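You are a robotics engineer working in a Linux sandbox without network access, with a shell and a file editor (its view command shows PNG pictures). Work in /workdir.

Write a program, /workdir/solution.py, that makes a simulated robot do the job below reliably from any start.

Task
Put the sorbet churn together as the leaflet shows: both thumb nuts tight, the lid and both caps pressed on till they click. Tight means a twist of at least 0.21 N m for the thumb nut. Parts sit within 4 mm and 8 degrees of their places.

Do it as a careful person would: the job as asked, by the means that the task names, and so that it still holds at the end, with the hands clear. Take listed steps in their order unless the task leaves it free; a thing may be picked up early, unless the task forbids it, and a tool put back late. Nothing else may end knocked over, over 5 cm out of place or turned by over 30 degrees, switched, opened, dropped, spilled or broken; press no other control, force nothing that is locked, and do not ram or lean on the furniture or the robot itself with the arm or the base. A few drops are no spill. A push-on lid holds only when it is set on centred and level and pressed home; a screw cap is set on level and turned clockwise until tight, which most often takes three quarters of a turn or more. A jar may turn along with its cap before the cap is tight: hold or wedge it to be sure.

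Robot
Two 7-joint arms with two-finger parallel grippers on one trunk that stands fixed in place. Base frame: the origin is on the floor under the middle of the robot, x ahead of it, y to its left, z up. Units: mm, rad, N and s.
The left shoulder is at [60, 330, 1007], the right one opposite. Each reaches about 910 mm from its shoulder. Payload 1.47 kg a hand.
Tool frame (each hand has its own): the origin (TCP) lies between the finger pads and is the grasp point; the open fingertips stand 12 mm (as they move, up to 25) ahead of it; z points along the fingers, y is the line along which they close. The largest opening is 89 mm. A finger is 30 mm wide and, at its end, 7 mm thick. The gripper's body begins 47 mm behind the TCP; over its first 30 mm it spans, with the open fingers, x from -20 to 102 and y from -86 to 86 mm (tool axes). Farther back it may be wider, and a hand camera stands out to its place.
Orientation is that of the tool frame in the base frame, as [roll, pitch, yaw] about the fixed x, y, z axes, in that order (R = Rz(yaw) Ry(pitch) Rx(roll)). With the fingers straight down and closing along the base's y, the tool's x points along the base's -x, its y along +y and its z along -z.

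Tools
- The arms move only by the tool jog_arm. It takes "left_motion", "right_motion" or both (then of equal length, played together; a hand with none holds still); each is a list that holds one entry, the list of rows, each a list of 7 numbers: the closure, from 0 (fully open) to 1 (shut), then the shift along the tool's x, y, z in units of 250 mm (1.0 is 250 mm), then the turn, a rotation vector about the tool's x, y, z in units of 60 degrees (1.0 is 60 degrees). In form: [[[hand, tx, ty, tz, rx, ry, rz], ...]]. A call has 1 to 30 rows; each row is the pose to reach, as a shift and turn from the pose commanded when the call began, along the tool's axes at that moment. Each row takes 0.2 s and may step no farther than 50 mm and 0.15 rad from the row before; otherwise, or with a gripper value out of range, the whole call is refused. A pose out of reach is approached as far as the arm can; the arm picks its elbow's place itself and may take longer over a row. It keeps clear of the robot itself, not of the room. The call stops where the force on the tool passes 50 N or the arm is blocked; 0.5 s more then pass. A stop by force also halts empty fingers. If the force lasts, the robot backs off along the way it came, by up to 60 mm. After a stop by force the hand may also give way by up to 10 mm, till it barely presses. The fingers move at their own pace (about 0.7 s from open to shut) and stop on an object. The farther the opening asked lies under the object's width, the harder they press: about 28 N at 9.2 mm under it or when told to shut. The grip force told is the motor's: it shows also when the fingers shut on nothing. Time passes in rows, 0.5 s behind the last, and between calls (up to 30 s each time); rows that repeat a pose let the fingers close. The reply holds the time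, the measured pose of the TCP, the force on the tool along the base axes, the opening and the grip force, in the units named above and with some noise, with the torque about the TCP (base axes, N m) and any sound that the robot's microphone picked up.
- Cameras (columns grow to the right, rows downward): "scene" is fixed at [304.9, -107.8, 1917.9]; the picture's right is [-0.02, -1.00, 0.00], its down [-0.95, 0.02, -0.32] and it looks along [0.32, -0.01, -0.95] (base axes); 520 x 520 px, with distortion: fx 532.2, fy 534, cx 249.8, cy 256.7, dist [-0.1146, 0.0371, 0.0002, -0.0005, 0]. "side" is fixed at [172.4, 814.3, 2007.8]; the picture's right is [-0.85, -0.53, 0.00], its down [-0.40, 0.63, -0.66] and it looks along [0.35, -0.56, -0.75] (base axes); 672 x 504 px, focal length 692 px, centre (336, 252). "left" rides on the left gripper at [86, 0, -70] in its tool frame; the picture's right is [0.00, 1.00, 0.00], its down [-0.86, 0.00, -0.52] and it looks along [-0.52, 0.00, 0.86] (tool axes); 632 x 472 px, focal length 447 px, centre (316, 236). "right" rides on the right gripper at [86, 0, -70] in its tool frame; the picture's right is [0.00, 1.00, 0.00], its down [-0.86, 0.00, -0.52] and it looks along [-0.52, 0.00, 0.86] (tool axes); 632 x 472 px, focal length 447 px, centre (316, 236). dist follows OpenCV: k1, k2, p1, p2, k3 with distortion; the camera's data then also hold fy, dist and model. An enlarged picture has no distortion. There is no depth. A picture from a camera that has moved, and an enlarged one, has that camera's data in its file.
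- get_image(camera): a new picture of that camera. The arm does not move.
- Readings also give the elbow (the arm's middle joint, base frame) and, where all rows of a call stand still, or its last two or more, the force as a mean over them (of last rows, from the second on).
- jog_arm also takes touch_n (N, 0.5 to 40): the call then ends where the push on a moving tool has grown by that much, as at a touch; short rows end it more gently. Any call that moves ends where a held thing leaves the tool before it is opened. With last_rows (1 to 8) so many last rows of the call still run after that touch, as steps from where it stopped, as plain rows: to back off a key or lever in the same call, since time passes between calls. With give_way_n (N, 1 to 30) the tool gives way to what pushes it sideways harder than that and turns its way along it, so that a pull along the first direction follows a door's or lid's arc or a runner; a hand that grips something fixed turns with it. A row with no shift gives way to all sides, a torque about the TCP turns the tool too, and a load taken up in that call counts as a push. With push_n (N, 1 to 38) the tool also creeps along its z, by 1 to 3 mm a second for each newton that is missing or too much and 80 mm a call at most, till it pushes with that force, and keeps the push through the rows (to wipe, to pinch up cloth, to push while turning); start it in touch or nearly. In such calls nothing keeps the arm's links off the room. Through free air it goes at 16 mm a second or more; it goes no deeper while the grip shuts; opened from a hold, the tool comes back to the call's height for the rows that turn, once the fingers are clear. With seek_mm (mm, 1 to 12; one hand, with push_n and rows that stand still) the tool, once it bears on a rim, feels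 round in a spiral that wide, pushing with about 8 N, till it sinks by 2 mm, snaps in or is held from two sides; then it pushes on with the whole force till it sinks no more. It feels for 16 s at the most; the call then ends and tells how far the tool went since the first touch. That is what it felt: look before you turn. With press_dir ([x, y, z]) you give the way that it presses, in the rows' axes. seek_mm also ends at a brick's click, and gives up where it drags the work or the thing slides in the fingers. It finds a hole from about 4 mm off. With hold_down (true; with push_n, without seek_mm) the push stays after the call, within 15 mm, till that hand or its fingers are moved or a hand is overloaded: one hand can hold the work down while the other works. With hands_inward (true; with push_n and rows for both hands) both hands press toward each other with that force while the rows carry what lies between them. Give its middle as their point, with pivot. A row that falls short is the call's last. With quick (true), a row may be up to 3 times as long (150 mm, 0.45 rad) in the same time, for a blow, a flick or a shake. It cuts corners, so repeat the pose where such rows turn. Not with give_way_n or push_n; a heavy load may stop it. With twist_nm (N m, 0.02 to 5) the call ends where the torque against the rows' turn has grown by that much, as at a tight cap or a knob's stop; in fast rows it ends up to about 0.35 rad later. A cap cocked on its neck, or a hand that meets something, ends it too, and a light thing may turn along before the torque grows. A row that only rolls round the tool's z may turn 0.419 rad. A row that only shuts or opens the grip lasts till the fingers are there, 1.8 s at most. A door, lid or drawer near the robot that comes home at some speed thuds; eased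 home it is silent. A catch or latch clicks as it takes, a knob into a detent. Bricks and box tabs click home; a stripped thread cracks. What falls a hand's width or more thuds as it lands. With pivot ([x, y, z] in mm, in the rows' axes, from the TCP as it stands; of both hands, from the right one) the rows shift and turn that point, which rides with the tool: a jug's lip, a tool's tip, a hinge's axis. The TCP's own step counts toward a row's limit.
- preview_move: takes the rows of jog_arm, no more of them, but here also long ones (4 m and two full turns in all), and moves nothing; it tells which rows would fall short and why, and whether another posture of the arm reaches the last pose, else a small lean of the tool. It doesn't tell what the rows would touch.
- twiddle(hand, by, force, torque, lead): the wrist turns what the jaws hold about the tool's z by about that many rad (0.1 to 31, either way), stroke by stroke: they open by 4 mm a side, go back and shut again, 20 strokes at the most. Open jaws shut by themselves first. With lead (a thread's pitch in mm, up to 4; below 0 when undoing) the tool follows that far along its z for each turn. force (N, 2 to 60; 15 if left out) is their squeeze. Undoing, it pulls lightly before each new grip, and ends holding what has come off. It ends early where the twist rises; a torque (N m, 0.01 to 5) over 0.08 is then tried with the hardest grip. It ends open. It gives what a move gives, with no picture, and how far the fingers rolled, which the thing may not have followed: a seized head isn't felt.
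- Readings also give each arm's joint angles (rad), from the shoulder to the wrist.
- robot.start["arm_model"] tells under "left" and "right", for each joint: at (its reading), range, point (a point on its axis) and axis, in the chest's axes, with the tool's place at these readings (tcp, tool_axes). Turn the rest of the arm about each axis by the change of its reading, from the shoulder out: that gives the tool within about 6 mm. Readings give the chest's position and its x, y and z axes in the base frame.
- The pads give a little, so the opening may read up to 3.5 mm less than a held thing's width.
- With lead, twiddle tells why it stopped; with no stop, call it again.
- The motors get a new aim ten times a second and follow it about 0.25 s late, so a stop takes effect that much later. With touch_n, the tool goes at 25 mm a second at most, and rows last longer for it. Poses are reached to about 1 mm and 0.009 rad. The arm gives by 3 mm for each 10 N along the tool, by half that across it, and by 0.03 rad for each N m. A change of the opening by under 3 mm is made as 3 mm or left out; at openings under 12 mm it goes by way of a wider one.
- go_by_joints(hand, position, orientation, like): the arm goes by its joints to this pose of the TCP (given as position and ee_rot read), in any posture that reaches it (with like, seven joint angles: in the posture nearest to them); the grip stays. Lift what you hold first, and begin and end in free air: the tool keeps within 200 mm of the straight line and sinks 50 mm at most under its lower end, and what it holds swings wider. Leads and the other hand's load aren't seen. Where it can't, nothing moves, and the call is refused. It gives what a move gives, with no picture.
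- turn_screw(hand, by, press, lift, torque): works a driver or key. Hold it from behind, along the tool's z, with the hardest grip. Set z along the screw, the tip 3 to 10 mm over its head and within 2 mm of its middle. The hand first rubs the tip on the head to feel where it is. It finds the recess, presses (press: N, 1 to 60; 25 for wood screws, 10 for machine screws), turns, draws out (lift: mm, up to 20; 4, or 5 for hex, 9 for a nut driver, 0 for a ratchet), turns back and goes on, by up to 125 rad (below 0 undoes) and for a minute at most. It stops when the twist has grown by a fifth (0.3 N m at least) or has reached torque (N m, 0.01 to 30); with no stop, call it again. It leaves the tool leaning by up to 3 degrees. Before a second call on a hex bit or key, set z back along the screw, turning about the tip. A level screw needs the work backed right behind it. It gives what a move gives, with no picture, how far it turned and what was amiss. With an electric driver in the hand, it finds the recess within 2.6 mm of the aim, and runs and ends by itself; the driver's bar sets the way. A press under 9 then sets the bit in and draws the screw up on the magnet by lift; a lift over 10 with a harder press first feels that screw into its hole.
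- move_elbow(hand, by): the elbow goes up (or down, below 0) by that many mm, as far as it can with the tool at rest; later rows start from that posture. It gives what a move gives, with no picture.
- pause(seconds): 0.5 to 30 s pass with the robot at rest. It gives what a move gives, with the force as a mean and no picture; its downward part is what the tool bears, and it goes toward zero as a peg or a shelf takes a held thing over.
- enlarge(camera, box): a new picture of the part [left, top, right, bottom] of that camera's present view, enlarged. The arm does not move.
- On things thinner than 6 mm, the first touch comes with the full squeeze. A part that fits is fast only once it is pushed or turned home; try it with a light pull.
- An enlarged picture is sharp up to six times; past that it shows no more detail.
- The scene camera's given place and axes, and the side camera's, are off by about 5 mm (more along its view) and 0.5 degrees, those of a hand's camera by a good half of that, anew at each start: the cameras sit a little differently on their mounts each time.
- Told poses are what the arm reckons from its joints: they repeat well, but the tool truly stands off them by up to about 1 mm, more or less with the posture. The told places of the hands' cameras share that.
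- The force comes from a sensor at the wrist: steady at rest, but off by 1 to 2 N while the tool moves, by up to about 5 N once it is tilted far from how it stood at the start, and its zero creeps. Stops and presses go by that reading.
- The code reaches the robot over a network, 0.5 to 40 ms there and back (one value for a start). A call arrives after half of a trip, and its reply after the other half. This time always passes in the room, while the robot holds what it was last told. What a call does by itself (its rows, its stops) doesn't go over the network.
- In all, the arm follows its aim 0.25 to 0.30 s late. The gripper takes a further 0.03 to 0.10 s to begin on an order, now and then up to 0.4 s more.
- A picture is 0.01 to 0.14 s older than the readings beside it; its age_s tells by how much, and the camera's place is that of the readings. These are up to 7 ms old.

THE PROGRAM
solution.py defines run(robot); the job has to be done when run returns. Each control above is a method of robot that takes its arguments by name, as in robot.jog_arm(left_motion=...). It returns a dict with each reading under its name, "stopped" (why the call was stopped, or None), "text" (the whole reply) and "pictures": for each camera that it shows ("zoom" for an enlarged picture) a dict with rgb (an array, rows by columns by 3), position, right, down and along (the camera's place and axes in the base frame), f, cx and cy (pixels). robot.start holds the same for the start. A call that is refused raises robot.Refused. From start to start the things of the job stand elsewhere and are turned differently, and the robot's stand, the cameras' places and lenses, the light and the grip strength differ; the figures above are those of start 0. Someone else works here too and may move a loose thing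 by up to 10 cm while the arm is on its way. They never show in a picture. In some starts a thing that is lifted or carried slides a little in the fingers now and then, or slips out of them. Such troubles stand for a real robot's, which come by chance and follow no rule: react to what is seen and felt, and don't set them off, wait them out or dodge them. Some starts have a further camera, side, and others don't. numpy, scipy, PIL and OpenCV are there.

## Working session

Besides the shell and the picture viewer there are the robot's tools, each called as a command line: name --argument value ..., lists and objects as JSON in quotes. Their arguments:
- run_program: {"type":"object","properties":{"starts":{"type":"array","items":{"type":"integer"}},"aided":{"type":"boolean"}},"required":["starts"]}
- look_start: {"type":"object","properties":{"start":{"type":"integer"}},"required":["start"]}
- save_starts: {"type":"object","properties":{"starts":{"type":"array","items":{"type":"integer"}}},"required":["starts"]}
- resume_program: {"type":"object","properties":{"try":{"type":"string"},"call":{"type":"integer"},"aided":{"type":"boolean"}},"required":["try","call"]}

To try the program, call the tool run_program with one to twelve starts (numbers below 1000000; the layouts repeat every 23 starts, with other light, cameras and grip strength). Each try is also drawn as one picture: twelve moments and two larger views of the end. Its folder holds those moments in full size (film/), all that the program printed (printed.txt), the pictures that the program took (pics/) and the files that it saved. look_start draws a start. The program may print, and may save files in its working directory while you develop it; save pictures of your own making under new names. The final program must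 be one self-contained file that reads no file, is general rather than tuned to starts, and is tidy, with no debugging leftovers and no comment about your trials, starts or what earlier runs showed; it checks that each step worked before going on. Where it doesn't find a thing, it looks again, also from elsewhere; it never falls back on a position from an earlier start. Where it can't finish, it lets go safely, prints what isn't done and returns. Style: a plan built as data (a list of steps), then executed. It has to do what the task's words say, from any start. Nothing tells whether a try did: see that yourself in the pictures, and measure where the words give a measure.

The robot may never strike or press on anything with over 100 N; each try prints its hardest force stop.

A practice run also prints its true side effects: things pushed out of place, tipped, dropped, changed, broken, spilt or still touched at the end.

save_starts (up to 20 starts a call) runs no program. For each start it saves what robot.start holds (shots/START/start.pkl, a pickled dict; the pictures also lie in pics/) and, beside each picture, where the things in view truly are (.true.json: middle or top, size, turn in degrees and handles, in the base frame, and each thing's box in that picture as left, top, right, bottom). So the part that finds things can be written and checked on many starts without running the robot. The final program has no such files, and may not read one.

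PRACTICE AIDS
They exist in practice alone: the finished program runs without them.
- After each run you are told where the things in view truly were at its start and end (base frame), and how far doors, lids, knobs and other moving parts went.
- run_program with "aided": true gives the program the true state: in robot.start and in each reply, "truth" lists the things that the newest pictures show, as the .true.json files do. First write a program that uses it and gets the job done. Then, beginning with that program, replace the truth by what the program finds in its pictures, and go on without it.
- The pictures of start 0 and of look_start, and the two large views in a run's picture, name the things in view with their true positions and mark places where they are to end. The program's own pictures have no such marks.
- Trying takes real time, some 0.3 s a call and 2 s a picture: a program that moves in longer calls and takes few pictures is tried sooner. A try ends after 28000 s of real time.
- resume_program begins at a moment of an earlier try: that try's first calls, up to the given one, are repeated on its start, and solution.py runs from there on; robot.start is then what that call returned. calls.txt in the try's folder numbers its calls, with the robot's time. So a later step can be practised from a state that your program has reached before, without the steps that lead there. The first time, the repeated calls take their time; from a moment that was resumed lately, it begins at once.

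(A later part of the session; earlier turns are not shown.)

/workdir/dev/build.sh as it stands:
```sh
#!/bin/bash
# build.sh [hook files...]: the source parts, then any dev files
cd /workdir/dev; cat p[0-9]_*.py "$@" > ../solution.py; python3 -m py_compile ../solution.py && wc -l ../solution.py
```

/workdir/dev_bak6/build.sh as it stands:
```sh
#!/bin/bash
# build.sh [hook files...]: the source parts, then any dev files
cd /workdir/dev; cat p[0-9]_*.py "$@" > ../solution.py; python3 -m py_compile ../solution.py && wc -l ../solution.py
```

```bash
cd /workdir; ls; ls dev; cat build.sh; wc -l dev/p*.py; cat dev/p1_geometry.py dev/p2_parts.py
```

```text
__pycache__
dev
dev_bak4
dev_bak5
dev_bak6
mont.py
pics
runs
shots
solution.py
start0
tab.py
M.pkl
base0.py
base1.py
build.sh
d1.py
d2.py
d3.py
d4.py
d5.py
dims.py
e1.py
e10.py
e11.py
e2.py
e3.py
e4.py
e5.py
e6.py
e7.py
e8.py
e9.py
ed.py
f1.py
f2.py
f3.py
g1.py
g2.py
hooks.py
hooks_t.py
load.py
mon.txt
o1.py
o2.py
o3.py
o4.py
o5.py
o7.py
p1_geometry.py
p2_parts.py
p3_view.py
p4_hand.py
p5_bench.py
p6_plan.py
p7_job.py
rp.py
t.png
t.py
t2.py
x1.py
   263 dev/p1_geometry.py
   253 dev/p2_parts.py
   269 dev/p3_view.py
   249 dev/p4_hand.py
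   245 dev/p5_bench.py
   199 dev/p6_plan.py
   686 dev/p7_job.py
  2164 total
"""Puts the sorbet churn together as its leaflet shows.

The parts are found by fitting their outlines to the pictures. Each one is
looked at again before it is gripped, in the grip, and once it is in place.
Units: mm, N and degrees; a pose is a 4 x 4 matrix in the base frame.
"""
import copy
import itertools
import math
from dataclasses import dataclass, field, replace
from functools import cached_property, lru_cache

import cv2
import numpy as np
from scipy.spatial.transform import Rotation

UP = np.array([0.0, 0.0, 1.0])


# ---------------------------------------------------------------- geometry

def vec(*values):
    return np.array(values, float)


def unit(v):
    return v / np.maximum(np.linalg.norm(v, axis=-1, keepdims=True), 1e-9)


def wrap(angle, period=360.0):
    return (angle + period / 2) % period - period / 2


def toward(angle):
    return vec(math.cos(math.radians(angle)), math.sin(math.radians(angle)), 0)


def bearing(v):
    return math.degrees(math.atan2(v[1], v[0]))


def spin(rotvec):
    return cv2.Rodrigues(np.radians(np.asarray(rotvec, float)))[0]


def turn_of(rotation):
    return Rotation.from_matrix(rotation).as_rotvec(degrees=True)


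def frame(position=(0, 0, 0), rotation=None):
    pose = np.eye(4)
    pose[:3, 3] = position
    if rotation is not None:
        pose[:3, :3] = rotation
    return pose


def upright(x, y, z, yaw=0.0):
    return frame((x, y, z), spin((0, 0, yaw)))


def shifted(pose, shift):
    return frame(pose[:3, 3] + shift, pose[:3, :3])


def nudged(pose, six):
    """The pose shifted and turned about its own origin, along the base's axes."""
    return frame(pose[:3, 3] + six[:3], spin(six[3:]) @ pose[:3, :3])


def gap_to(goal, pose):
    """The shift and turn that nudge the pose to the goal."""
    return np.concatenate([goal[:3, 3] - pose[:3, 3], turn_of(goal[:3, :3] @ pose[:3, :3].T)])


def inverse(pose):
    return frame(-pose[:3, :3].T @ pose[:3, 3], pose[:3, :3].T)


def apply(pose, points):
    return np.asarray(points, float) @ pose[:3, :3].T + pose[:3, 3]


def yaw_of(pose):
    return bearing(pose[:3, 0])


def lean_of(pose):
    return math.degrees(math.acos(np.clip(pose[2, 2], -1, 1)))


def apart(a, b):
    """The level distance between two poses."""
    return math.hypot(a[0, 3] - b[0, 3], a[1, 3] - b[1, 3])


@dataclass
class Solid:
    """A box, or a cylinder along its z, by its half sizes round a pose."""
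    pose: np.ndarray
    half: np.ndarray
    round: bool = False
    bore: float = 0.0

    def placed(self, pose):
        return Solid(pose @ self.pose, self.half, self.round, self.bore)

    def distance(self, points):
        local = np.abs((points - self.pose[:3, 3]) @ self.pose[:3, :3])
        if self.round:
            radius = np.hypot(local[..., 0], local[..., 1])
            wall = np.maximum(radius - self.half[0], self.bore - radius if self.bore else -np.inf)
            out = np.stack([wall, local[..., 2] - self.half[2]], -1)
        else:
            out = local - self.half
        return np.linalg.norm(np.maximum(out, 0), axis=-1) + np.minimum(out.max(-1), 0)

    def skin(self, spacing):
        """Points all over its outside."""
        axes = [np.linspace(-half, half, math.ceil(2 * half / spacing) + 1) for half in self.half]
        points = np.stack(np.meshgrid(*axes), -1).reshape(-1, 3)
        points = points[(np.abs(points) > self.half - 1e-6).any(1)]
        if self.round:
            points[:, :2] = unit(points[:, :2]) * np.abs(points[:, :2]).max(1, keepdims=True)
        return apply(self.pose, points)

    def hides(self, points, eye, grow=-0.25):
        """Which of the points lie behind this solid, seen from the eye."""
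        start = (eye - self.pose[:3, 3]) @ self.pose[:3, :3]
        ray = (points - eye) @ self.pose[:3, :3]
        ray[np.abs(ray) < 1e-9] = 1e-9
        half = self.half + grow
        low, high = (-half - start) / ray, (half - start) / ray
        enter, leave = np.minimum(low, high), np.maximum(low, high)
        if self.round:
            a = (ray[:, :2] ** 2).sum(1)
            b = ray[:, :2] @ start[:2]
            root = np.sqrt(np.maximum(b * b - a * (start[:2] @ start[:2] - half[0] ** 2), 0))
            enter[:, :2], leave[:, :2] = ((-b - root) / a)[:, None], ((-b + root) / a)[:, None]
        enter, leave = np.maximum(enter.max(1), 0), np.minimum(leave.min(1), 1)
        hidden = enter < leave
        if self.bore:
            ends = [np.linalg.norm(start[:2] + t[:, None] * ray[:, :2], axis=1) for t in (enter, leave)]
            hidden &= np.maximum(*ends) > self.bore - grow
        return hidden


def block(x, y, z, yaw=0.0):
    """A box by its spans, turned about the origin."""
    spans = np.sort(np.array([x, y, z], float), axis=1)
    return Solid(upright(0, 0, 0, yaw) @ frame(spans.mean(1)), (spans[:, 1] - spans[:, 0]) / 2)


def drum(radius, low, high, x=0.0):
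    return Solid(frame((x, 0, (low + high) / 2)), vec(radius, radius, (high - low) / 2), True)


class Shape:
    """A thing's edges as points with tangents, and the solids that make it up.

    A rounded edge is kept as its centre line and radius, so that its outline
    can be worked out for any view.
    """

    def __init__(self, spacing):
        self.spacing = spacing
        self.edges = np.zeros((0, 11))
        self.solids = []
        self.slack = 0.35        # how far an edge may truly lie from where it is drawn here

    def _add(self, points, tangents, radius=0.0, outward=(0, 0, 0), least=-1.0):
        rows = np.zeros((len(points), 11))
        rows[:, :3], rows[:, 3:6], rows[:, 6:9], rows[:, 10] = points, tangents, outward, least
        for signed in {radius, -radius}:
            rows[:, 9] = signed
            self.edges = np.vstack([self.edges, rows])

    def line(self, a, b, radius=0.0, outward=None, count=None):
        a, b = vec(*a), vec(*b)
        count = count or max(3, round(np.linalg.norm(b - a) / self.spacing))
        points = a + np.outer((np.arange(count) + 0.5) / count, b - a)
        if outward is None:
            self._add(points, unit(b - a), radius)
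        else:
            self._add(points, unit(b - a), radius, unit(vec(*outward)), 0.69)

    def circle(self, radius, z, x=0.0, arc=(0, 360), fillet=0.0):
        sweep = math.radians(arc[1] - arc[0])
        count = max(round(sweep * 3.9), round(radius * sweep / self.spacing))
        angle = math.radians(arc[0]) + sweep * (np.arange(count) + 0.5) / count
        radial = np.column_stack([np.cos(angle), np.sin(angle), 0 * angle])
        centres = vec(x, 0, z - fillet) + (radius - fillet) * radial
        self._add(centres, np.cross(UP, radial), fillet, unit(radial + UP), 0.69 if fillet else -1.0)

    def rectangle(self, x, y, z, yaw=0.0, inset=0.8):
        corners = apply(upright(0, 0, z, yaw), [(x[0], y[0], 0), (x[1], y[0], 0),
                                                (x[1], y[1], 0), (x[0], y[1], 0)])
        for a, b in zip(corners, np.roll(corners, 1, axis=0)):
            self.line(a + inset * unit(b - a), b - inset * unit(b - a))

    def cylinder(self, radius, low, high, x=0.0, top=True, foot=False):
        self.solids.append(drum(radius, low, high, x))
        self.line((x, 0, low + 1), (x, 0, high - 1.5), radius)
        if top:
            self.circle(radius, high, x)
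        if foot:
            self.circle(radius, low, x)

    def outline(self, pose, eye):
        """Edge points and tangents in the base frame, and which of them can show."""
        rotation = pose[:3, :3].T
        centres, tangents = apply(pose, self.edges[:, :3]), self.edges[:, 3:6] @ rotation
        radius = self.edges[:, 9:10]
        across = np.cross(tangents, centres - eye)
        side = unit(across)
        lean = np.clip(radius / (np.linalg.norm(across, axis=1, keepdims=True) + 1e-6), -1, 1)
        side = side * np.sqrt(1 - lean ** 2) + lean * np.cross(tangents, side)
        facing = (side * np.sign(radius) * (self.edges[:, 6:9] @ rotation)).sum(1)
        return centres + radius * side, tangents, facing >= self.edges[:, 10]

    @cached_property
    def skin(self):
        return np.vstack([solid.skin(2.5 * self.spacing) for solid in self.solids])

    @cached_property
    def bounds(self):
        return self.skin.min(0), self.skin.max(0)

    def distance(self, pose, points, enough):
        """How far the nearest of the points is from the shape at that pose, up to `enough`."""
        local = apply(inverse(pose), points)
        local = local[((local > self.bounds[0] - enough) & (local < self.bounds[1] + enough)).all(1)]
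        return min([enough] + [solid.distance(local).min() for solid in self.solids if len(local)])

    def placed(self, pose):
        return [solid.placed(pose) for solid in self.solids]

    def moved(self, pose):
        shape = Shape(self.spacing)
        shape.solids, shape.edges = self.placed(pose), self.edges.copy()
        for i in (0, 3, 6):
            shape.edges[:, i:i + 3] = self.edges[:, i:i + 3] @ pose[:3, :3].T
        shape.edges[:, :3] += pose[:3, 3]
        return shape

    def joined(self, others):
        shape = Shape(self.spacing)
        shape.solids = [solid for each in (self, *others) for solid in each.solids]
        shape.edges, shape.slack = np.vstack([each.edges for each in (self, *others)]), 0.8
        return shape


def cheapest(options, further_cost):
    """The best of the (cost, option) pairs once the slow `further_cost` is added, with its whole cost."""
    best, least = None, math.inf
    for cost, option in sorted(options, key=lambda pair: pair[0]):
        if cost >= least:
            break
        cost += further_cost(option)
        if cost < least:
            best, least = option, cost
    return best, least


# ------------------------------------------------------------------- parts
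# Every part's origin is the middle of its foot; the crank's is under its hub.

POST = 88.0          # from the tub's axis to a post's
SLOT = 55.3          # from the tub's axis to the middle of a slot
CRANK_THROW = 52.0
TRAY_FLOOR = 4.0
TABLE = 740.0
LEAFLET_LEAN = frame((0, 0, 2), spin((0, -60, 0)))


def tub_shape():
    shape = Shape(3.0)
    shape.cylinder(75, 0, 84)
    shape.solids[0].bore = 41.1
    shape.circle(41.1, 84)
    for yaw in (45, 135, 225, 315):
        shape.rectangle((SLOT - 7.9, SLOT + 7.9), (-23, 23), 84, yaw)
    for x in (POST, -POST):
        shape.cylinder(10.9, 5, 131.5, x)
        shape.cylinder(4, 131.5, 156, x, top=False)
        shape.circle(3.1, 156, x)
    return shape


def canister_shape():
    shape = Shape(2.5)
    shape.cylinder(40, 0, 100, foot=True)
    shape.circle(37, 100)
    return shape


def pack_shape():
    shape = Shape(2.5)
    fillet = 3.6
    a, b, top = 22 - fillet, 7 - fillet, 92 - fillet
    shape.solids.append(block((-21, 21), (-6, 6), (1, 91)))
    for i in (1, -1):
        for z, up in ((top, 1), (fillet, -1)):
            shape.line((-a, i * b, z), (a, i * b, z), fillet, (0, i, up))
            shape.line((i * a, -b, z), (i * a, b, z), fillet, (i, 0, up), count=6)
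        for j in (1, -1):
            shape.line((i * a, j * b, fillet), (i * a, j * b, top), fillet, (i, j, 0))
    return shape


def paddle_shape():
    shape = Shape(2.0)
    shape.circle(35.5, 3)
    shape.circle(29.2, 3)
    shape.solids += [Solid(frame((0, 0, 1.5)), vec(35.5, 35.5, 1.5), True, 29.2),
                     block((-35, 35), (-2, 2), (71, 78)), block((-35, 35), (-2, 2), (36, 43)),
                     block((-4.5, 4.5), (-4.5, 4.5), (128.5, 143))]
    shape.cylinder(6.25, 0, 128.5)
    shape.rectangle((-34.8, 34.8), (-2, 2), 78)
    shape.rectangle((-4.5, 4.5), (-4.5, 4.5), 143)
    for i in (1, -1):
        shape.solids.append(block((i * 28, i * 34.8), (-2, 2), (0, 78)))
        for j in (1, -1):
            shape.line((i * 34.8, j * 2, 3), (i * 34.8, j * 2, 78))
            shape.line((i * 4.5, j * 4.5, 129), (i * 4.5, j * 4.5, 143))
    shape.cylinder(3, 143, 153, top=False)
    shape.circle(2.1, 153)
    return shape


def lid_shape():
    shape = Shape(2.0)
    shape.cylinder(43, 6.5, 9.5)
    shape.cylinder(14, 9.5, 22)
    shape.circle(7, 22)
    shape.solids.append(drum(36.5, 0, 6.5))
    return shape


def bar_shape():
    shape = Shape(3.0)
    shape.solids += [block((-POST, POST), (-15, 15), (0, 12)), drum(15, 0, 12, POST), drum(15, 0, 12, -POST)]
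    for side in (1, -1):
        for z in (0, 12):
            shape.line((-POST, 15 * side, z), (POST, 15 * side, z))
            shape.circle(15, z, POST * side, (-90 * side, 180 - 90 * side))
        shape.circle(4.7, 12, POST * side)
    shape.circle(7, 12)
    return shape


def nut_shape():
    shape = Shape(1.5)
    shape.cylinder(13.6, 3, 15, foot=True)
    shape.circle(4.35, 15)
    shape.solids.append(drum(9, 0, 3))
    return shape


def crank_shape():
    shape = Shape(1.5)
    shape.cylinder(13, 0, 15)
    shape.circle(13, 0, arc=(90, 270))
    shape.rectangle((-4.9, 4.9), (-4.9, 4.9), 15)
    shape.solids += [block((0, 26), (-11.5, 11.5), (0, 9.5)), block((26, CRANK_THROW), (-10, 10), (0, 9.5)),
                     drum(10, 0, 9.5, CRANK_THROW)]
    for z in (0, 9.5):
        shape.circle(10, z, CRANK_THROW, (-90, 90))
        for side in (1, -1):
            shape.line((9, 12.45 * side, z), (CRANK_THROW, 10 * side, z))
    shape.cylinder(4.9, 9.5, 56, CRANK_THROW, top=False)
    shape.circle(3.9, 56, CRANK_THROW)
    return shape


def grip_shape():
    shape = Shape(1.5)
    shape.cylinder(10.8, 0, 36, foot=True)
    shape.circle(5.35, 36)
    return shape


def cap_shape(radius):
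    shape = Shape(1.2)
    shape.solids += [drum(radius, 0, 11.5), drum(radius - 3, 11.5, 14.7)]
    shape.line((0, 0, 1), (0, 0, 11), radius)
    shape.circle(radius, 15, fillet=3.8)
    shape.circle(radius, 0)
    return shape


def peg_shape(radius):
    """The chamfered end of a stud, pin or shaft; its origin is the middle of its top."""
    shape = Shape(0.7)
    shape.cylinder(radius, -8, -0.9)
    shape.circle(radius - 0.9, 0)
    return shape


def tray_shape():
    shape = Shape(7.0)
    shape.rectangle((-149, 149), (-119, 119), 11, inset=14)
    for side in (1, -1):
        shape.solids += [block((side * 143, side * 150), (-120, 120), (0, 11)),
                         block((-150, 150), (side * 113, side * 120), (0, 11))]
    return shape


def rack_shape():
    shape = Shape(3.0)
    shape.solids.append(block((-33, 33), (-28, 28), (0, 22)))
    return shape


def leaflet_shape():
    shape = Shape(12.0)
    shape.rectangle((0, 297), (-210, 210), 0)
    shape.solids.append(block((0, 297), (-210, 210), (-4, 0)))
    return shape.moved(LEAFLET_LEAN)


@dataclass
class Grip:
    """Where the jaws take a part: round the upright line through `at`, closing along one
    of `lines` (yaws in the part; any if None), the fingertips at one of the heights `tips`."""
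    width: float
    tips: tuple
    at: tuple = (0, 0)
    lines: tuple = None
    rolls: tuple = (0,)
    cost: float = 0.0
    spare: float = 0.0       # more room that the jaws need on each side


@dataclass(eq=False)
class Kind:
    name: str
    shape: Shape
    colour: str          # a key of View.shows, to be seen at the spots
    spots: list
    period: float        # the turn after which it looks the same; 0 if it is round
    grips: list = ()
    count: int = 1
    step: float = 3.0    # of the grid on which it is sought
    facing: float = 180  # how far it may be turned from the base's x
    standing: "Kind" = None      # if this is a part that has fallen over: the part as it stands,
    rest: np.ndarray = None      # and the pose of that part's own frame

    @property
    def part(self):
        return self.standing or self

    @property
    def top(self):
        return self.shape.bounds[1][2]

    @property
    def play(self):
        """How far it may shift and turn once it is fitted."""
        tilt = min(1.5, math.degrees(1.2 / self.top))
        return 1.0, 1.0, 0.3, tilt, tilt, 4.0

    def alike(self, pose):
        """All poses in which it looks and fits as in this one."""
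        return [pose @ upright(0, 0, 0, yaw) for yaw in np.arange(0, 360, self.period or 15)]


def ring_of(radius, z, count=6):
    return [toward(360 * i / count) * radius + z * UP for i in range(count)]


def toppled(kind, foot, yaw, spots, period, grips):
    """The part, turned by the yaw, lying with the middle of its foot at `foot` and its top toward -x."""
    rest = frame(foot, spin((0, -90, 0)) @ spin((0, 0, yaw)))
    return Kind(kind.name, kind.shape.moved(rest), kind.colour, spots, period, grips,
                step=kind.step, standing=kind, rest=rest)


def across(width, tips, places, y=0):
    """Grips on a part that lies along x."""
    return [Grip(width, tips, (x, y), (90,), cost=2 * number) for number, x in enumerate(places)]


TUB = Kind("tub", tub_shape(), "yellow", ring_of(69, 84, 8), 180, step=5.0,
           grips=[Grip(38, (60,), tuple(56 * toward(yaw)[:2]), (yaw,), spare=4)
                  for yaw in range(0, 360, 15) if abs(wrap(yaw, 180)) > 50]
           + [Grip(21.8, (112,), (x, 0), (60, 90, 120), cost=25) for x in (POST, -POST)])
CANISTER = Kind("canister", canister_shape(), "grey", ring_of(25, 100), 0, [Grip(80, (80,))], step=4.0)
PACK = Kind("freezer pack", pack_shape(), "blue", [(x, 0, 92) for x in (-15, 0, 15)], 180,
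            [Grip(44, (76, 80), lines=(0,))], count=4)
PADDLE = Kind("paddle", paddle_shape(), "pale", ring_of(32.3, 3) + [(0, 0, 153)], 180, [Grip(12.5, (106,))])
LID = Kind("lid", lid_shape(), "teal", ring_of(32, 9.5), 0, [Grip(28, (11,))], step=4.0)
BAR = Kind("cross bar", bar_shape(), "red", [(x, 0, 12) for x in (-70, -45, -20, 20, 45, 70)], 180,
           [Grip(30, (1.5,), (x, 0), (90,), (0, 3.5, -3.5, 7, -7), abs(x) / 6) for x in (0, 30, -30, 55, -55)])
NUT = Kind("thumb nut", nut_shape(), "black", ring_of(9.5, 15), 0, [Grip(27.5, (2.5, 5, 8.5))], count=2)
CRANK = Kind("crank", crank_shape(), "black", ring_of(9.5, 15) + [(x, 0, 9.5) for x in (22, 30, 38)], 360,
             [Grip(26, (1.5, 5, 8.5), lines=(90,)), Grip(75, (1.5,), (24.5, 0), (0,), cost=40),
              Grip(10, (22,), (CRANK_THROW, 0), cost=60)])
HUB_CAP = Kind("red hub cap", cap_shape(13), "red", ring_of(7, 15), 0, [Grip(26, (1.5, 4))])
HANDLE = Kind("wooden grip", grip_shape(), "brown", ring_of(8.2, 36), 0, [Grip(22, (16,))])
GRIP_CAP = Kind("green grip cap", cap_shape(10.5), "green", ring_of(5.5, 15), 0, [Grip(21, (1.5, 4))])
TRAY = Kind("tray", tray_shape(), "any", [(0, 0, TRAY_FLOOR)], 180, count=2, step=7.0)
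LEAFLET = Kind("leaflet", leaflet_shape(), "pale",
               apply(LEAFLET_LEAN, [(x, y, 0) for x in (15, 90, 170) for y in (-190, -70, 70, 190)]), 360,
               step=10.0, facing=40)
RACK = Kind("rack", rack_shape(), "pale", [], 180)
PARTS = (TUB, LID, BAR, PACK, CANISTER, PADDLE, CRANK, NUT, HUB_CAP, HANDLE, GRIP_CAP)

FALLEN = (
    toppled(PACK, (46, 0, 7), 90, [(x, y, 14) for x in (-35, 0, 35) for y in (-12, 12)], 180,
            across(44, (1.5, 4), (-12, 0, -28))),
    toppled(CANISTER, (50, 0, 40), 0, [(x, 0, 80) for x in (-35, 0, 35)], 360, across(80, (26, 32), (-15, -28))),
    toppled(HANDLE, (18, 0, 10.8), 0, [(x, 0, 21.6) for x in (-12, 0, 12)], 180, across(22, (1.5, 4), (-4,))),
    *(toppled(CRANK, (5, -26 * side, 11.5), 90 * side, [(0, y, 22) for y in (-26, -10, 10, 26)], 360,
              across(10, (1.5, 4), (-28, -38), 26 * side)) for side in (1, -1)),
)cat: build.sh: No such file or directory
```

```bash
cd /workdir/dev; cat build.sh; cat p3_view.py p4_hand.py
```

```text
#!/bin/bash
# build.sh [hook files...]: the source parts, then any dev files
cd /workdir/dev; cat p[0-9]_*.py "$@" > ../solution.py; python3 -m py_compile ../solution.py && wc -l ../solution.py

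# ---------------------------------------------------------------- pictures

HUES = {"yellow": (32, 62, 0.5), "red": (-20, 15, 0.42), "green": (80, 150, 0.36), "teal": (155, 197, 0.33),
        "blue": (190, 235, 0.3), "brown": (14, 44, 0.36)}      # from, to, least saturation


class View:
    """A picture with its camera, and the solids that are known to be in its way."""

    def __init__(self, picture, blockers=()):
        axes = np.column_stack([picture["right"], picture["down"], picture["along"]])
        self.pose = frame(picture["position"], Rotation.from_matrix(axes).as_matrix())
        self.focal = vec(picture["f"], picture.get("fy", picture["f"]))
        self.centre = vec(picture["cx"], picture["cy"]) - 0.5
        self.dist = picture.get("dist")
        self.blockers = list(blockers)
        self.rgb = cv2.GaussianBlur(np.asarray(picture["rgb"], np.float32) / 255, (0, 0), 0.8)
        self.size = vec(self.rgb.shape[1], self.rgb.shape[0])
        root = np.sqrt(self.rgb + 0.02)
        self.tones = np.dstack([root.mean(2), 1.1 * (root[..., 0] - root[..., 1]),
                                0.8 * (root[..., 2] - root[..., :2].mean(2))]) * 100
        grain = np.median(np.linalg.norm(self.tones[:, 2:] - self.tones[:, :-2], axis=2)) / 2
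        self.faint = max(0.45, 1.6 * float(grain))
        self.maps = {}

    @property
    def eye(self):
        return self.pose[:3, 3]

    def project(self, points, pose=None):
        pose = self.pose if pose is None else pose
        local = (points - pose[:3, 3]) @ pose[:3, :3]
        flat = local[..., :2] / np.maximum(local[..., 2:], 1.0)
        if self.dist is not None:
            k1, k2, p1, p2, k3 = self.dist
            x, y = flat[..., 0], flat[..., 1]
            r2 = np.minimum(x * x + y * y, 1.0)
            gain = 1 + r2 * (k1 + r2 * (k2 + r2 * k3))
            flat = np.stack([x * gain + 2 * p1 * x * y + p2 * (r2 + 2 * x * x),
                             y * gain + p1 * (r2 + 2 * y * y) + 2 * p2 * x * y], -1)
        return self.centre + self.focal * flat

    def scale(self, point):
        """Pixels to the millimetre at that point."""
        return self.focal[0] / max((point - self.eye) @ self.pose[:3, 2], 1.0)

    def inside(self, pixels, margin=2):
        return ((pixels > margin) & (pixels < self.size - 1 - margin)).all(-1)

    def sample(self, image, pixels):
        pixels = pixels.astype(np.float32)
        return cv2.remap(image, pixels[..., 0], pixels[..., 1], cv2.INTER_LINEAR,
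                         borderMode=cv2.BORDER_REPLICATE)

    def shows(self, colour, points):
        """Whether the picture has that colour at each of the points."""
        if colour not in self.maps:
            hue, saturation, value = cv2.split(cv2.cvtColor(self.rgb, cv2.COLOR_RGB2HSV))
            usual = np.percentile(value, 65)
            if colour in HUES:
                low, high, least = HUES[colour]
                mask = ((hue - low) % 360 < high - low) & (saturation > least) & (value > 0.08)
            else:
                dark = usual * (0.62 + 0.6 * max(0.0, usual - 0.7))      # glare turns black to grey
                mask = {"black": (value < dark) & ((saturation < 0.4) | (value < 0.12)),
                        "pale": (value > 0.7 * usual) & (saturation < 0.45),
                        "grey": (saturation < 0.45) | (value < 0.15), "any": value >= 0}[colour]
            self.maps[colour] = mask
        pixels = self.project(points)
        column, row = np.moveaxis(np.clip(pixels + 0.5, 0, self.size - 1).astype(int), -1, 0)
        return self.maps[colour][row, column] & self.inside(pixels)

    def edge_map(self, slack):
        """For eight directions, how clear an edge lies within `slack` pixels of each pixel."""
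        if slack not in self.maps:
            dx, dy = (cv2.Sobel(self.tones, cv2.CV_32F, *order, scale=1 / 8) for order in ((1, 0), (0, 1)))
            cos, sin = (dx * dx - dy * dy).sum(2), 2 * (dx * dy).sum(2)
            power = np.hypot(cos, sin) + 1e-9
            clarity = np.clip((np.sqrt(power) - self.faint) / (3 * self.faint), 0, 1)
            disc = cv2.getStructuringElement(cv2.MORPH_ELLIPSE, (2 * slack + 1, 2 * slack + 1))
            layers = []
            for angle in np.arange(8) * math.pi / 4:
                along = np.clip((cos * math.cos(angle) + sin * math.sin(angle)) / power, 0, 1)
                layer = cv2.dilate((clarity * along ** 2).astype(np.float32), disc)
                layers.append(cv2.blur(layer, (slack | 1, slack | 1)))
            self.maps[slack] = np.stack(layers)
        return self.maps[slack]

    def hidden(self, points, solids, grow):
        """Which of the points lie behind one of the solids."""
        hidden = np.zeros(len(points), bool)
        rays = unit(points - self.eye)
        for solid in solids:
            middle = solid.pose[:3, 3] - self.eye
            near = (rays @ middle) ** 2 > middle @ middle - solid.half @ solid.half - 4
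            if near.any():
                hidden[near] |= solid.hides(points[near], self.eye, grow)
        return hidden

    def clear(self, points, others=()):
        """Which of the points are in the picture with no other thing in front of them."""
        return (self.inside(self.project(points)) & ~self.hidden(points, others, 0.3)
                & ~self.hidden(points, self.blockers, 0.8))

    def facing(self, shape, pose):
        """The shape's edge points and tangents, and which of them it turns to the camera."""
        points, tangents, valid = shape.outline(pose, self.eye)
        end_on = np.linalg.norm(np.cross(tangents, unit(points - self.eye)), axis=1) < 0.12
        return points, tangents, valid & ~end_on & ~self.hidden(points, shape.placed(pose), -0.25)

    def exposure(self, shape, pose, others=()):
        """The share of the shape's outline that is in view."""
        points, _, valid = self.facing(shape, pose)
        return self.clear(points[valid], others).sum() / max(valid.sum(), 1)

    def trace(self, shape, pose, others=()):
        """The edge points that show: their numbers, pixels and normals."""
        points, tangents, valid = self.facing(shape, pose)
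        index = np.flatnonzero(valid & self.clear(points, others))
        pixels = self.project(points[index])
        along = self.project(points[index] + 0.5 * tangents[index]) - pixels
        return index, pixels, unit(along)[:, ::-1] * (1, -1)

    def edges_near(self, pixels, normals, reach):
        """For each pixel, the offset along its normal to the likeliest edge, and its strength."""
        steps = np.arange(-math.ceil(reach) - 2, math.ceil(reach) + 2.1, 0.5)
        line = pixels[:, None] + steps[None, :, None] * normals[:, None]
        aside = 1.5 * normals[:, None, ::-1] * (1, -1)
        profile = sum(self.sample(self.tones, line + k * aside) for k in (-1, 0, 1)) / 3
        slope, steps = np.linalg.norm(profile[:, 4:] - profile[:, :-4], axis=2) / 2, steps[2:-2]
        before, here, after, steps = slope[:, :-2], slope[:, 1:-1], slope[:, 2:], steps[1:-1]
        peak = (here >= before) & (here > after) & (here > self.faint)
        merit = peak * np.sqrt(here) * np.exp(-0.5 * (steps / (0.7 * reach)) ** 2)
        pick = np.arange(len(pixels)), merit.argmax(1)
        bend = np.minimum(before[pick] - 2 * here[pick] + after[pick], -1e-6)
        offset = steps[pick[1]] + 0.25 * np.clip((before[pick] - after[pick]) / bend, -2, 2)
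        return offset, here[pick] * peak[pick]


@dataclass
class Sight:
    """A shape that should show in a view. `place` gives its pose for the unknowns,
    `camera` the camera's where that is unknown too."""
    view: View
    shape: Shape
    place: object
    others: list = field(default_factory=list)
    camera: object = None

    def pixels(self, x, index):
        camera = self.view.pose if self.camera is None else self.camera(x)
        points = self.shape.outline(self.place(x), camera[:3, 3])[0]
        return self.view.project(points[index], camera)


def adjust(sights, spread, reaches):
    """Finds the unknowns, each 0 +- spread, that lay the shapes' edges on the pictures' edges.

    `reaches` are the distances (mm) over which edges are sought, round by round.
    """
    spread = np.asarray(spread, float)
    x = np.zeros(len(spread))
    for reach_mm in reaches:
        matches = []
        for sight in sights:
            view, pose = sight.view, sight.place(x)
            if sight.camera is not None:
                view.pose = sight.camera(x)
            index, pixels, normals = view.trace(sight.shape, pose, sight.others)
            if len(index) < 4:
                continue
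            reach = float(np.clip(reach_mm * view.scale(pose[:3, 3]), 1.5, 40))
            offset, strength = view.edges_near(pixels, normals, reach)
            slopes = np.column_stack([((sight.pixels(x + 0.02 * e, index) - pixels) * normals).sum(1)
                                      for e in np.eye(len(x))]) / 0.02
            trust = np.minimum(strength / (4 * view.faint), 1.0) * min(1.0, 50 / len(index))
            matches.append((slopes, offset, trust, np.full(len(index), reach)))
        if not matches:
            break
        slopes, offset, trust, reach = (np.concatenate(column) for column in zip(*matches))
        step = np.zeros(len(x))
        for share in (1.0, 0.5, 0.3, 0.2, 0.15):
            miss = (offset - slopes @ step) / np.maximum(share * reach, 0.6)
            weighted = slopes.T * trust / (1 + miss ** 2) ** 2
            step = np.linalg.solve(weighted @ slopes + np.diag(spread ** -2.0),
                                   weighted @ offset - x / spread ** 2)
        x = x + step
    return x


def agreement(view, shape, pose, others=()):
    """The share of the shape's visible edge points that lie on an edge of the picture."""
    index, pixels, normals = view.trace(shape, pose, others)
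    if len(index) < 12:
        return 0.0
    slack = max(1.0, shape.slack * view.scale(pose[:3, 3]))
    offset, strength = view.edges_near(pixels, normals, 2 * slack)
    return float(np.mean((np.abs(offset) < slack) * np.minimum(strength / (2 * view.faint), 1)))


def likely_poses(view, kind, centres):
    """Upright poses at the centres, the likeliest first and no two at one place."""
    slack = max(1, round(0.6 * kind.step * view.scale(centres.mean(0) + kind.top * UP / 2)))
    layers, found = view.edge_map(slack), []
    for turn in all_turns(kind):
        kept = centres[view.shows(kind.colour, centres[:, None] + apply(turn, kind.spots)).mean(1) > 0.45]
        cells = np.floor(kept[:, :2] / (0.2 * (view.eye[2] - centres[0, 2]))) @ (1, 1000)
        for cell in np.unique(cells):
            group = kept[cells == cell]
            middle = group.mean(0)
            points, tangents, valid = view.facing(kind.shape, shifted(turn, middle))
            points, tangents = points[valid], tangents[valid]
            along = view.project(points + tangents) - view.project(points)
            layer = np.round(np.arctan2(-along[:, 0], along[:, 1]) * 8 / math.pi).astype(int) % 8
            for count, keep in ((25, 120), (120, 12)):
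                some = slice(None, None, len(points) // count + 1)
                pixels = view.project((group - middle)[:, None] + points[some])
                column, row = np.moveaxis(np.clip(pixels + 0.5, 0, view.size - 1).astype(int), -1, 0)
                score = np.where(view.inside(pixels), layers[layer[some], row, column], 0.3).mean(1)
                best = np.argsort(-score)[:keep]
                group, score = group[best], score[best]
            found += [(merit, shifted(turn, centre)) for merit, centre in zip(score, group)]
    poses = []
    for _, pose in sorted(found, key=lambda entry: -entry[0]):
        if all(apart(pose, other) > 2.5 * kind.step or np.abs(pose - other)[:3, :3].max() > 0.5 for other in poses):
            poses.append(pose)
            yield pose


def refine(view, kind, pose, others, spread, reach):
    """The pose near this one that fits the picture best, and how well it does (0 to 1)."""
    reaches = np.geomspace(reach, 0.8, 5)
    pose = nudged(pose, adjust([Sight(view, kind.shape, lambda x: nudged(pose, x), others)], spread, reaches))
    return pose, likeness(view, kind, pose, others)


def likeness(view, kind, pose, others):
    spots = apply(pose, kind.spots)
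    lifted = spots + 0.5 * pose[:3, 2]
    shown = view.clear(lifted, others) & ~view.hidden(lifted, kind.shape.placed(pose), -0.25)
    coloured = view.shows(kind.colour, spots[shown]).mean() if shown.any() else 1.0
    return agreement(view, kind.shape, pose, others) * min(1.0, 0.2 + coloured)


def find_peg(view, radius, top, others):
    """How far the end of an upright peg stands from the point `top`."""
    shape, finds = peg_shape(radius), []
    for guess in grid((-2, 2), (-2, 2), 0, 1):
        sight = Sight(view, shape, lambda x, guess=guess: frame(top + guess + (*x, 0)), others)
        pose = sight.place(adjust([sight], (1, 1), (0.6, 0.5, 0.4)))
        off = pose[:3, 3] - top
        finds.append((agreement(view, shape, pose, others) - 0.03 * off @ off, off))
    score, off = max(finds, key=lambda find: find[0])
    return off * (score > 0.4)


def grid(x, y, z, step):
    xs, ys = np.meshgrid(np.arange(x[0], x[1] + 0.01, step), np.arange(y[0], y[1] + 0.01, step))
    return np.column_stack([xs.ravel(), ys.ravel(), np.full(xs.size, float(z))])


def all_turns(kind):
    if not kind.period:
        return [frame()]
    arm = np.linalg.norm(kind.shape.edges[:, :2], axis=1).mean()
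    count = math.ceil(kind.period / min(math.degrees(1.4 * kind.step / arm), 20))
    return [upright(0, 0, 0, yaw) for yaw in np.arange(count) * kind.period / count if abs(wrap(yaw)) <= kind.facing]



# ------------------------------------------------------------------- hands

OPEN = 89.0
LENS = frame((86, 0, -70), np.column_stack([(0, 1, 0), (-0.8551, 0, -0.5185), (-0.5185, 0, 0.8551)]))
UPPER_ARM, FOREARM = 298.0, 351.0
REST_JOINTS = [-0.06, -0.67, -0.07, 2.29, -0.05, 1.51, -0.12]
PLUMB = 31.0         # the lean at which a hand's camera looks straight down


class Trouble(Exception):
    """Something did not go as planned."""


def tool_pose(position, heading, lean=0.0, roll=0.0):
    """The tool pointing down, its camera toward `heading` and its wrist leaning away from there."""
    return frame(position, spin((0, 0, heading)) @ spin((0, -lean, 0)) @ spin((180 + roll, 0, 0)))


def camera_on(point, distance, heading, lean):
    """The tool's pose at which its camera looks at the point."""
    camera = tool_pose((0, 0, 0), heading, lean) @ LENS
    return tool_pose(point - distance * camera[:3, 2] - camera[:3, 3], heading, lean)


def fingertip(width):
    """How far the fingertips stand ahead of the TCP."""
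    return math.sqrt(55 ** 2 - (width / 2 - 9.035) ** 2) - 30.04


def gripper_solids(width):
    """The fingers from their tips back, then the body, the camera and the wrist."""
    tip, inner = fingertip(width), width / 2
    links = [(16, inner + 7, (tip - 42, tip)), (13, inner + 15, (tip - 42, tip - 14)),
             (16, inner + 30, (-50, tip - 37)), (18, 54 + 0.36 * width, (-77, tip - 58))]
    return ([block((-x, x), (side * inner, side * outer), z) for x, outer, z in links for side in (1, -1)]
            + [block((-38, 38), (-52, 52), (-110, -47)), block((20, 104), (-18, 18), (-110, -47)),
               drum(48, -300, -110)])


@lru_cache(maxsize=None)
def gripper_skin(width):
    spacings = (4.5, 4.5, 7, 7, 10, 10, 12, 12, 13, 13, 25)
    return np.vstack([solid.skin(spacing) for solid, spacing in zip(gripper_solids(width), spacings)])


class Hand:
    """One arm with its gripper and camera."""

    def __init__(self, robot, name):
        self.robot, self.name = robot, name
        self.side = 1 if name == "left" else -1
        self.shoulder = vec(60, 330 * self.side, 1007)
        self.opening = OPEN              # as asked for
        self.load = None                 # the thing in the jaws
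        self.held = None                 # its pose in the tool's frame
        self.load_width = 0.0
        self.heard = ""
        self.lens = None                 # the camera's pose in the tool's frame
        self.read(robot.start)
        self.reset()
        self.resting = False

    def read(self, reply):
        position, angles, self.force, self.torque, self.joints, self.elbow = (
            vec(*reply[f"{self.name}_{key}"])
            for key in ("position", "ee_rot", "ft_force", "ft_torque", "joint angles", "elbow"))
        self.width = reply[f"{self.name}_width"]
        self.pose = frame(position, Rotation.from_euler("xyz", angles).as_matrix())
        self.heard += "".join(line for line in reply["text"].splitlines() if line.startswith("heard"))

    def call(self, control, **arguments):
        try:
            reply = getattr(self.robot, control)(**arguments)
        except self.robot.Refused as refusal:
            raise Trouble(f"{control} was refused: {refusal}") from refusal
        self.read(reply)
        if self.load and self.width < self.load_width - 4:
            lost, self.load = self.load, None
            lost.forget()
            if lost.kind is not TUB:
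                lost.pose = upright(*(self.pose @ self.held)[:3, 3])
            raise Trouble(f"the {lost.kind.name} slipped out of the jaws")
        return reply

    def reset(self):
        """Takes the measured pose for the commanded one."""
        self.aim, self.trim = self.pose, np.zeros(6)

    def skin(self):
        """Points on the gripper and its load, in the tool's frame."""
        points = gripper_skin(round(self.width))
        return points if self.load is None else np.vstack([points, apply(self.held, self.load.kind.shape.skin)])

    def solids(self):
        """The gripper and the forearm."""
        wrist = self.shoulder + self.wrist(self.pose)
        along = Rotation.align_vectors([self.elbow - wrist], [UP])[0].as_matrix()
        return ([solid.placed(self.pose) for solid in gripper_solids(self.width)]
                + [drum(70, -70, FOREARM).placed(frame(wrist, along))])

    def look(self, blockers=()):
        self.call("pause", seconds=0.5)
        view = View(self.robot.get_image(camera=self.name)["pictures"][self.name], [*self.solids()[:6], *blockers])
        if self.lens is None:
            self.lens = inverse(self.pose) @ view.pose
        view.pose = self.pose @ self.lens
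        return view

    def blind(self, pose, points):
        """Which of the points the camera would not see with the tool at that pose."""
        local = apply(inverse(pose), points)
        ahead = apply(inverse(self.lens), local)
        solids = gripper_solids(self.width)[:6] + self.load.kind.shape.placed(self.held)
        hidden = np.any([solid.hides(local, self.lens[:3, 3], 0.5) for solid in solids], axis=0)
        return hidden | (np.abs(ahead[:, :2]) > ahead[:, 2:] * (0.64, 0.48)).any(1)

    # What the arm can do

    def azimuth(self, pose):
        return bearing(pose[:3, 3] - self.shoulder)

    def wrist_turn(self, pose):
        return wrap(yaw_of(pose) - self.azimuth(pose))

    def wrist(self, pose):
        """From the shoulder to the wrist."""
        flange = pose[:3, 3] - 247 * pose[:3, 2] - self.shoulder
        return flange - 76 * unit(flange - (flange @ pose[:3, 2]) * pose[:3, 2])

    def margin(self, pose):
        """How far the arm is from being stretched at that pose."""
        return UPPER_ARM + FOREARM - np.linalg.norm(self.wrist(pose))

    def bend(self, pose):
        """The angle of the wrist with the elbow up; near 0 the wrist flips over."""
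        wrist = self.wrist(pose)
        length = np.linalg.norm(wrist)
        corner = math.acos(min(1.0, (length ** 2 + FOREARM ** 2 - UPPER_ARM ** 2) / (2 * length * FOREARM)))
        outward = pose[:3, 2] @ unit(wrist * (1, 1, 0))
        return 77 - math.degrees(corner - math.asin(wrist[2] / length) + math.atan2(outward, -pose[2, 2]))

    def strain(self, pose):
        """A cost for awkward poses; endless for those out of reach."""
        margin, turn, bend = self.margin(pose), abs(self.wrist_turn(pose)), self.bend(pose)
        if margin < 0 or turn > 150 or bend < 12:
            return math.inf
        return (max(0.0, 45 - margin) ** 2 / 50 + turn / 40 + max(0.0, turn - 100) ** 2 / 50
                + max(0.0, 28 - bend) ** 2 / 4 + max(0.0, 180 - lean_of(pose) - 42) / 3)

    def upright_strain(self, point):
        return self.strain(tool_pose(point, self.azimuth(frame(point))))

    def within_reach(self, pose):
        while self.margin(pose) < 4:
            pose = shifted(pose, -3 * unit(self.wrist(pose)) * (1, 1, 0.1))
        return pose

    def between(self, start, goal, pace):
        """The poses on the straight way, `pace` mm apart; the wrist does not pass its stop."""
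        ends = []
        for pose in (start, goal):
            roll, pitch, _ = Rotation.from_matrix(pose[:3, :3]).as_euler("xyz", degrees=True)
            ends.append(vec(*pose[:3, 3], self.azimuth(pose) + self.wrist_turn(pose), -pitch, wrap(roll - 180)))
        way = ends[1] - ends[0]
        if abs(wrap(way[3])) < 30:
            way[3] = wrap(way[3])
        count = max(1, math.ceil(np.linalg.norm(way[:3]) / pace), math.ceil(np.linalg.norm(way[3:]) / 5))
        return [tool_pose(point[:3], *point[3:]) for point in ends[0] + np.outer(np.arange(1, count + 1) / count, way)]

    # Moving

    def jog(self, poses, **options):
        self.resting = False
        steps = [inverse(self.aim) @ pose for pose in poses]
        rows = [vec(1 - self.opening / OPEN, *step[:3, 3] / 250, *turn_of(step[:3, :3]) / 60).tolist()
                for step in steps]
        return self.call("jog_arm", **{f"{self.name}_motion": [rows]}, **options)

    def follow(self, poses, **options):
        """Moves through the poses; tells whether it got to their end with no touch."""
        for first in range(0, len(poses), 30):
            part = poses[first:first + 30]
            stopped = self.jog(part, **options)["stopped"]
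            if not stopped:
                self.aim = part[-1]
            elif "as was asked" in stopped:
                along = unit(part[-1][:3, 3] - self.aim[:3, 3])
                self.aim = shifted(part[-1], along * (along @ (self.pose - part[-1])[:3, 3]))
                return False
            else:
                self.reset()
                raise Trouble(stopped)
        return True

    def go(self, goal, pace=40.0, **options):
        return self.follow(self.between(self.aim, nudged(goal, self.trim), pace), **options)

    def shift(self, by, pace=40.0, **options):
        return self.follow(self.between(self.aim, shifted(self.aim, by), pace), **options)

    def descend(self, goal, heights, touch=6.0):
        """Comes down on the goal by way of the heights over it, trimming the arm's error at each."""
        for height in heights:
            wanted = shifted(goal, height * UP)
            pace = float(np.clip(np.linalg.norm((wanted - self.pose)[:3, 3]) / 6, 2, 5))
            if not self.go(wanted, pace, touch_n=touch):
                return False
            self.trim += 0.5 * gap_to(wanted, self.pose)
        return True

    def press(self, newtons, rows=6, **options):
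        down = self.pose[:3, :3].T @ -UP
        reply = self.jog([self.aim] * rows, push_n=newtons, press_dir=down.tolist(), **options)
        self.reset()
        return reply

    def relieve(self, idle):
        """Backs off until the tool bears about the force `idle` again."""
        for _ in range(4):
            excess = self.force - idle
            if excess[2] < 2:
                break
            self.shift(excess * (0.1, 0.1, 0.3), 4)

    def set_jaws(self, opening):
        self.opening = float(np.clip(opening, 0, OPEN))
        self.jog([self.aim])

    def unwind(self):
        """Turns the wrist back from near its stop."""
        self.reset()
        turn = -self.side * math.degrees(self.joints[6])
        if abs(turn) > 90:
            self.follow([nudged(self.aim, vec(0, 0, 0, 0, 0, part))
                         for part in np.linspace(0, turn * 0.7, 28)[1:]])

    def raise_elbow(self):
        aside = (self.elbow - self.shoulder) @ np.cross(UP, unit(self.wrist(self.pose) * (1, 1, 0)))
        if abs(aside) > 60:
            self.call("move_elbow", hand=self.name, by=200)

    def rest(self):
        """Goes by the joints to a plain posture beside the trunk."""
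        self.call("go_by_joints", hand=self.name, position=[340.0, 380.0 * self.side, 1080.0],
                  orientation=[math.pi, 0.0, 0.0], like=REST_JOINTS)
        self.reset()
        self.resting = True
```

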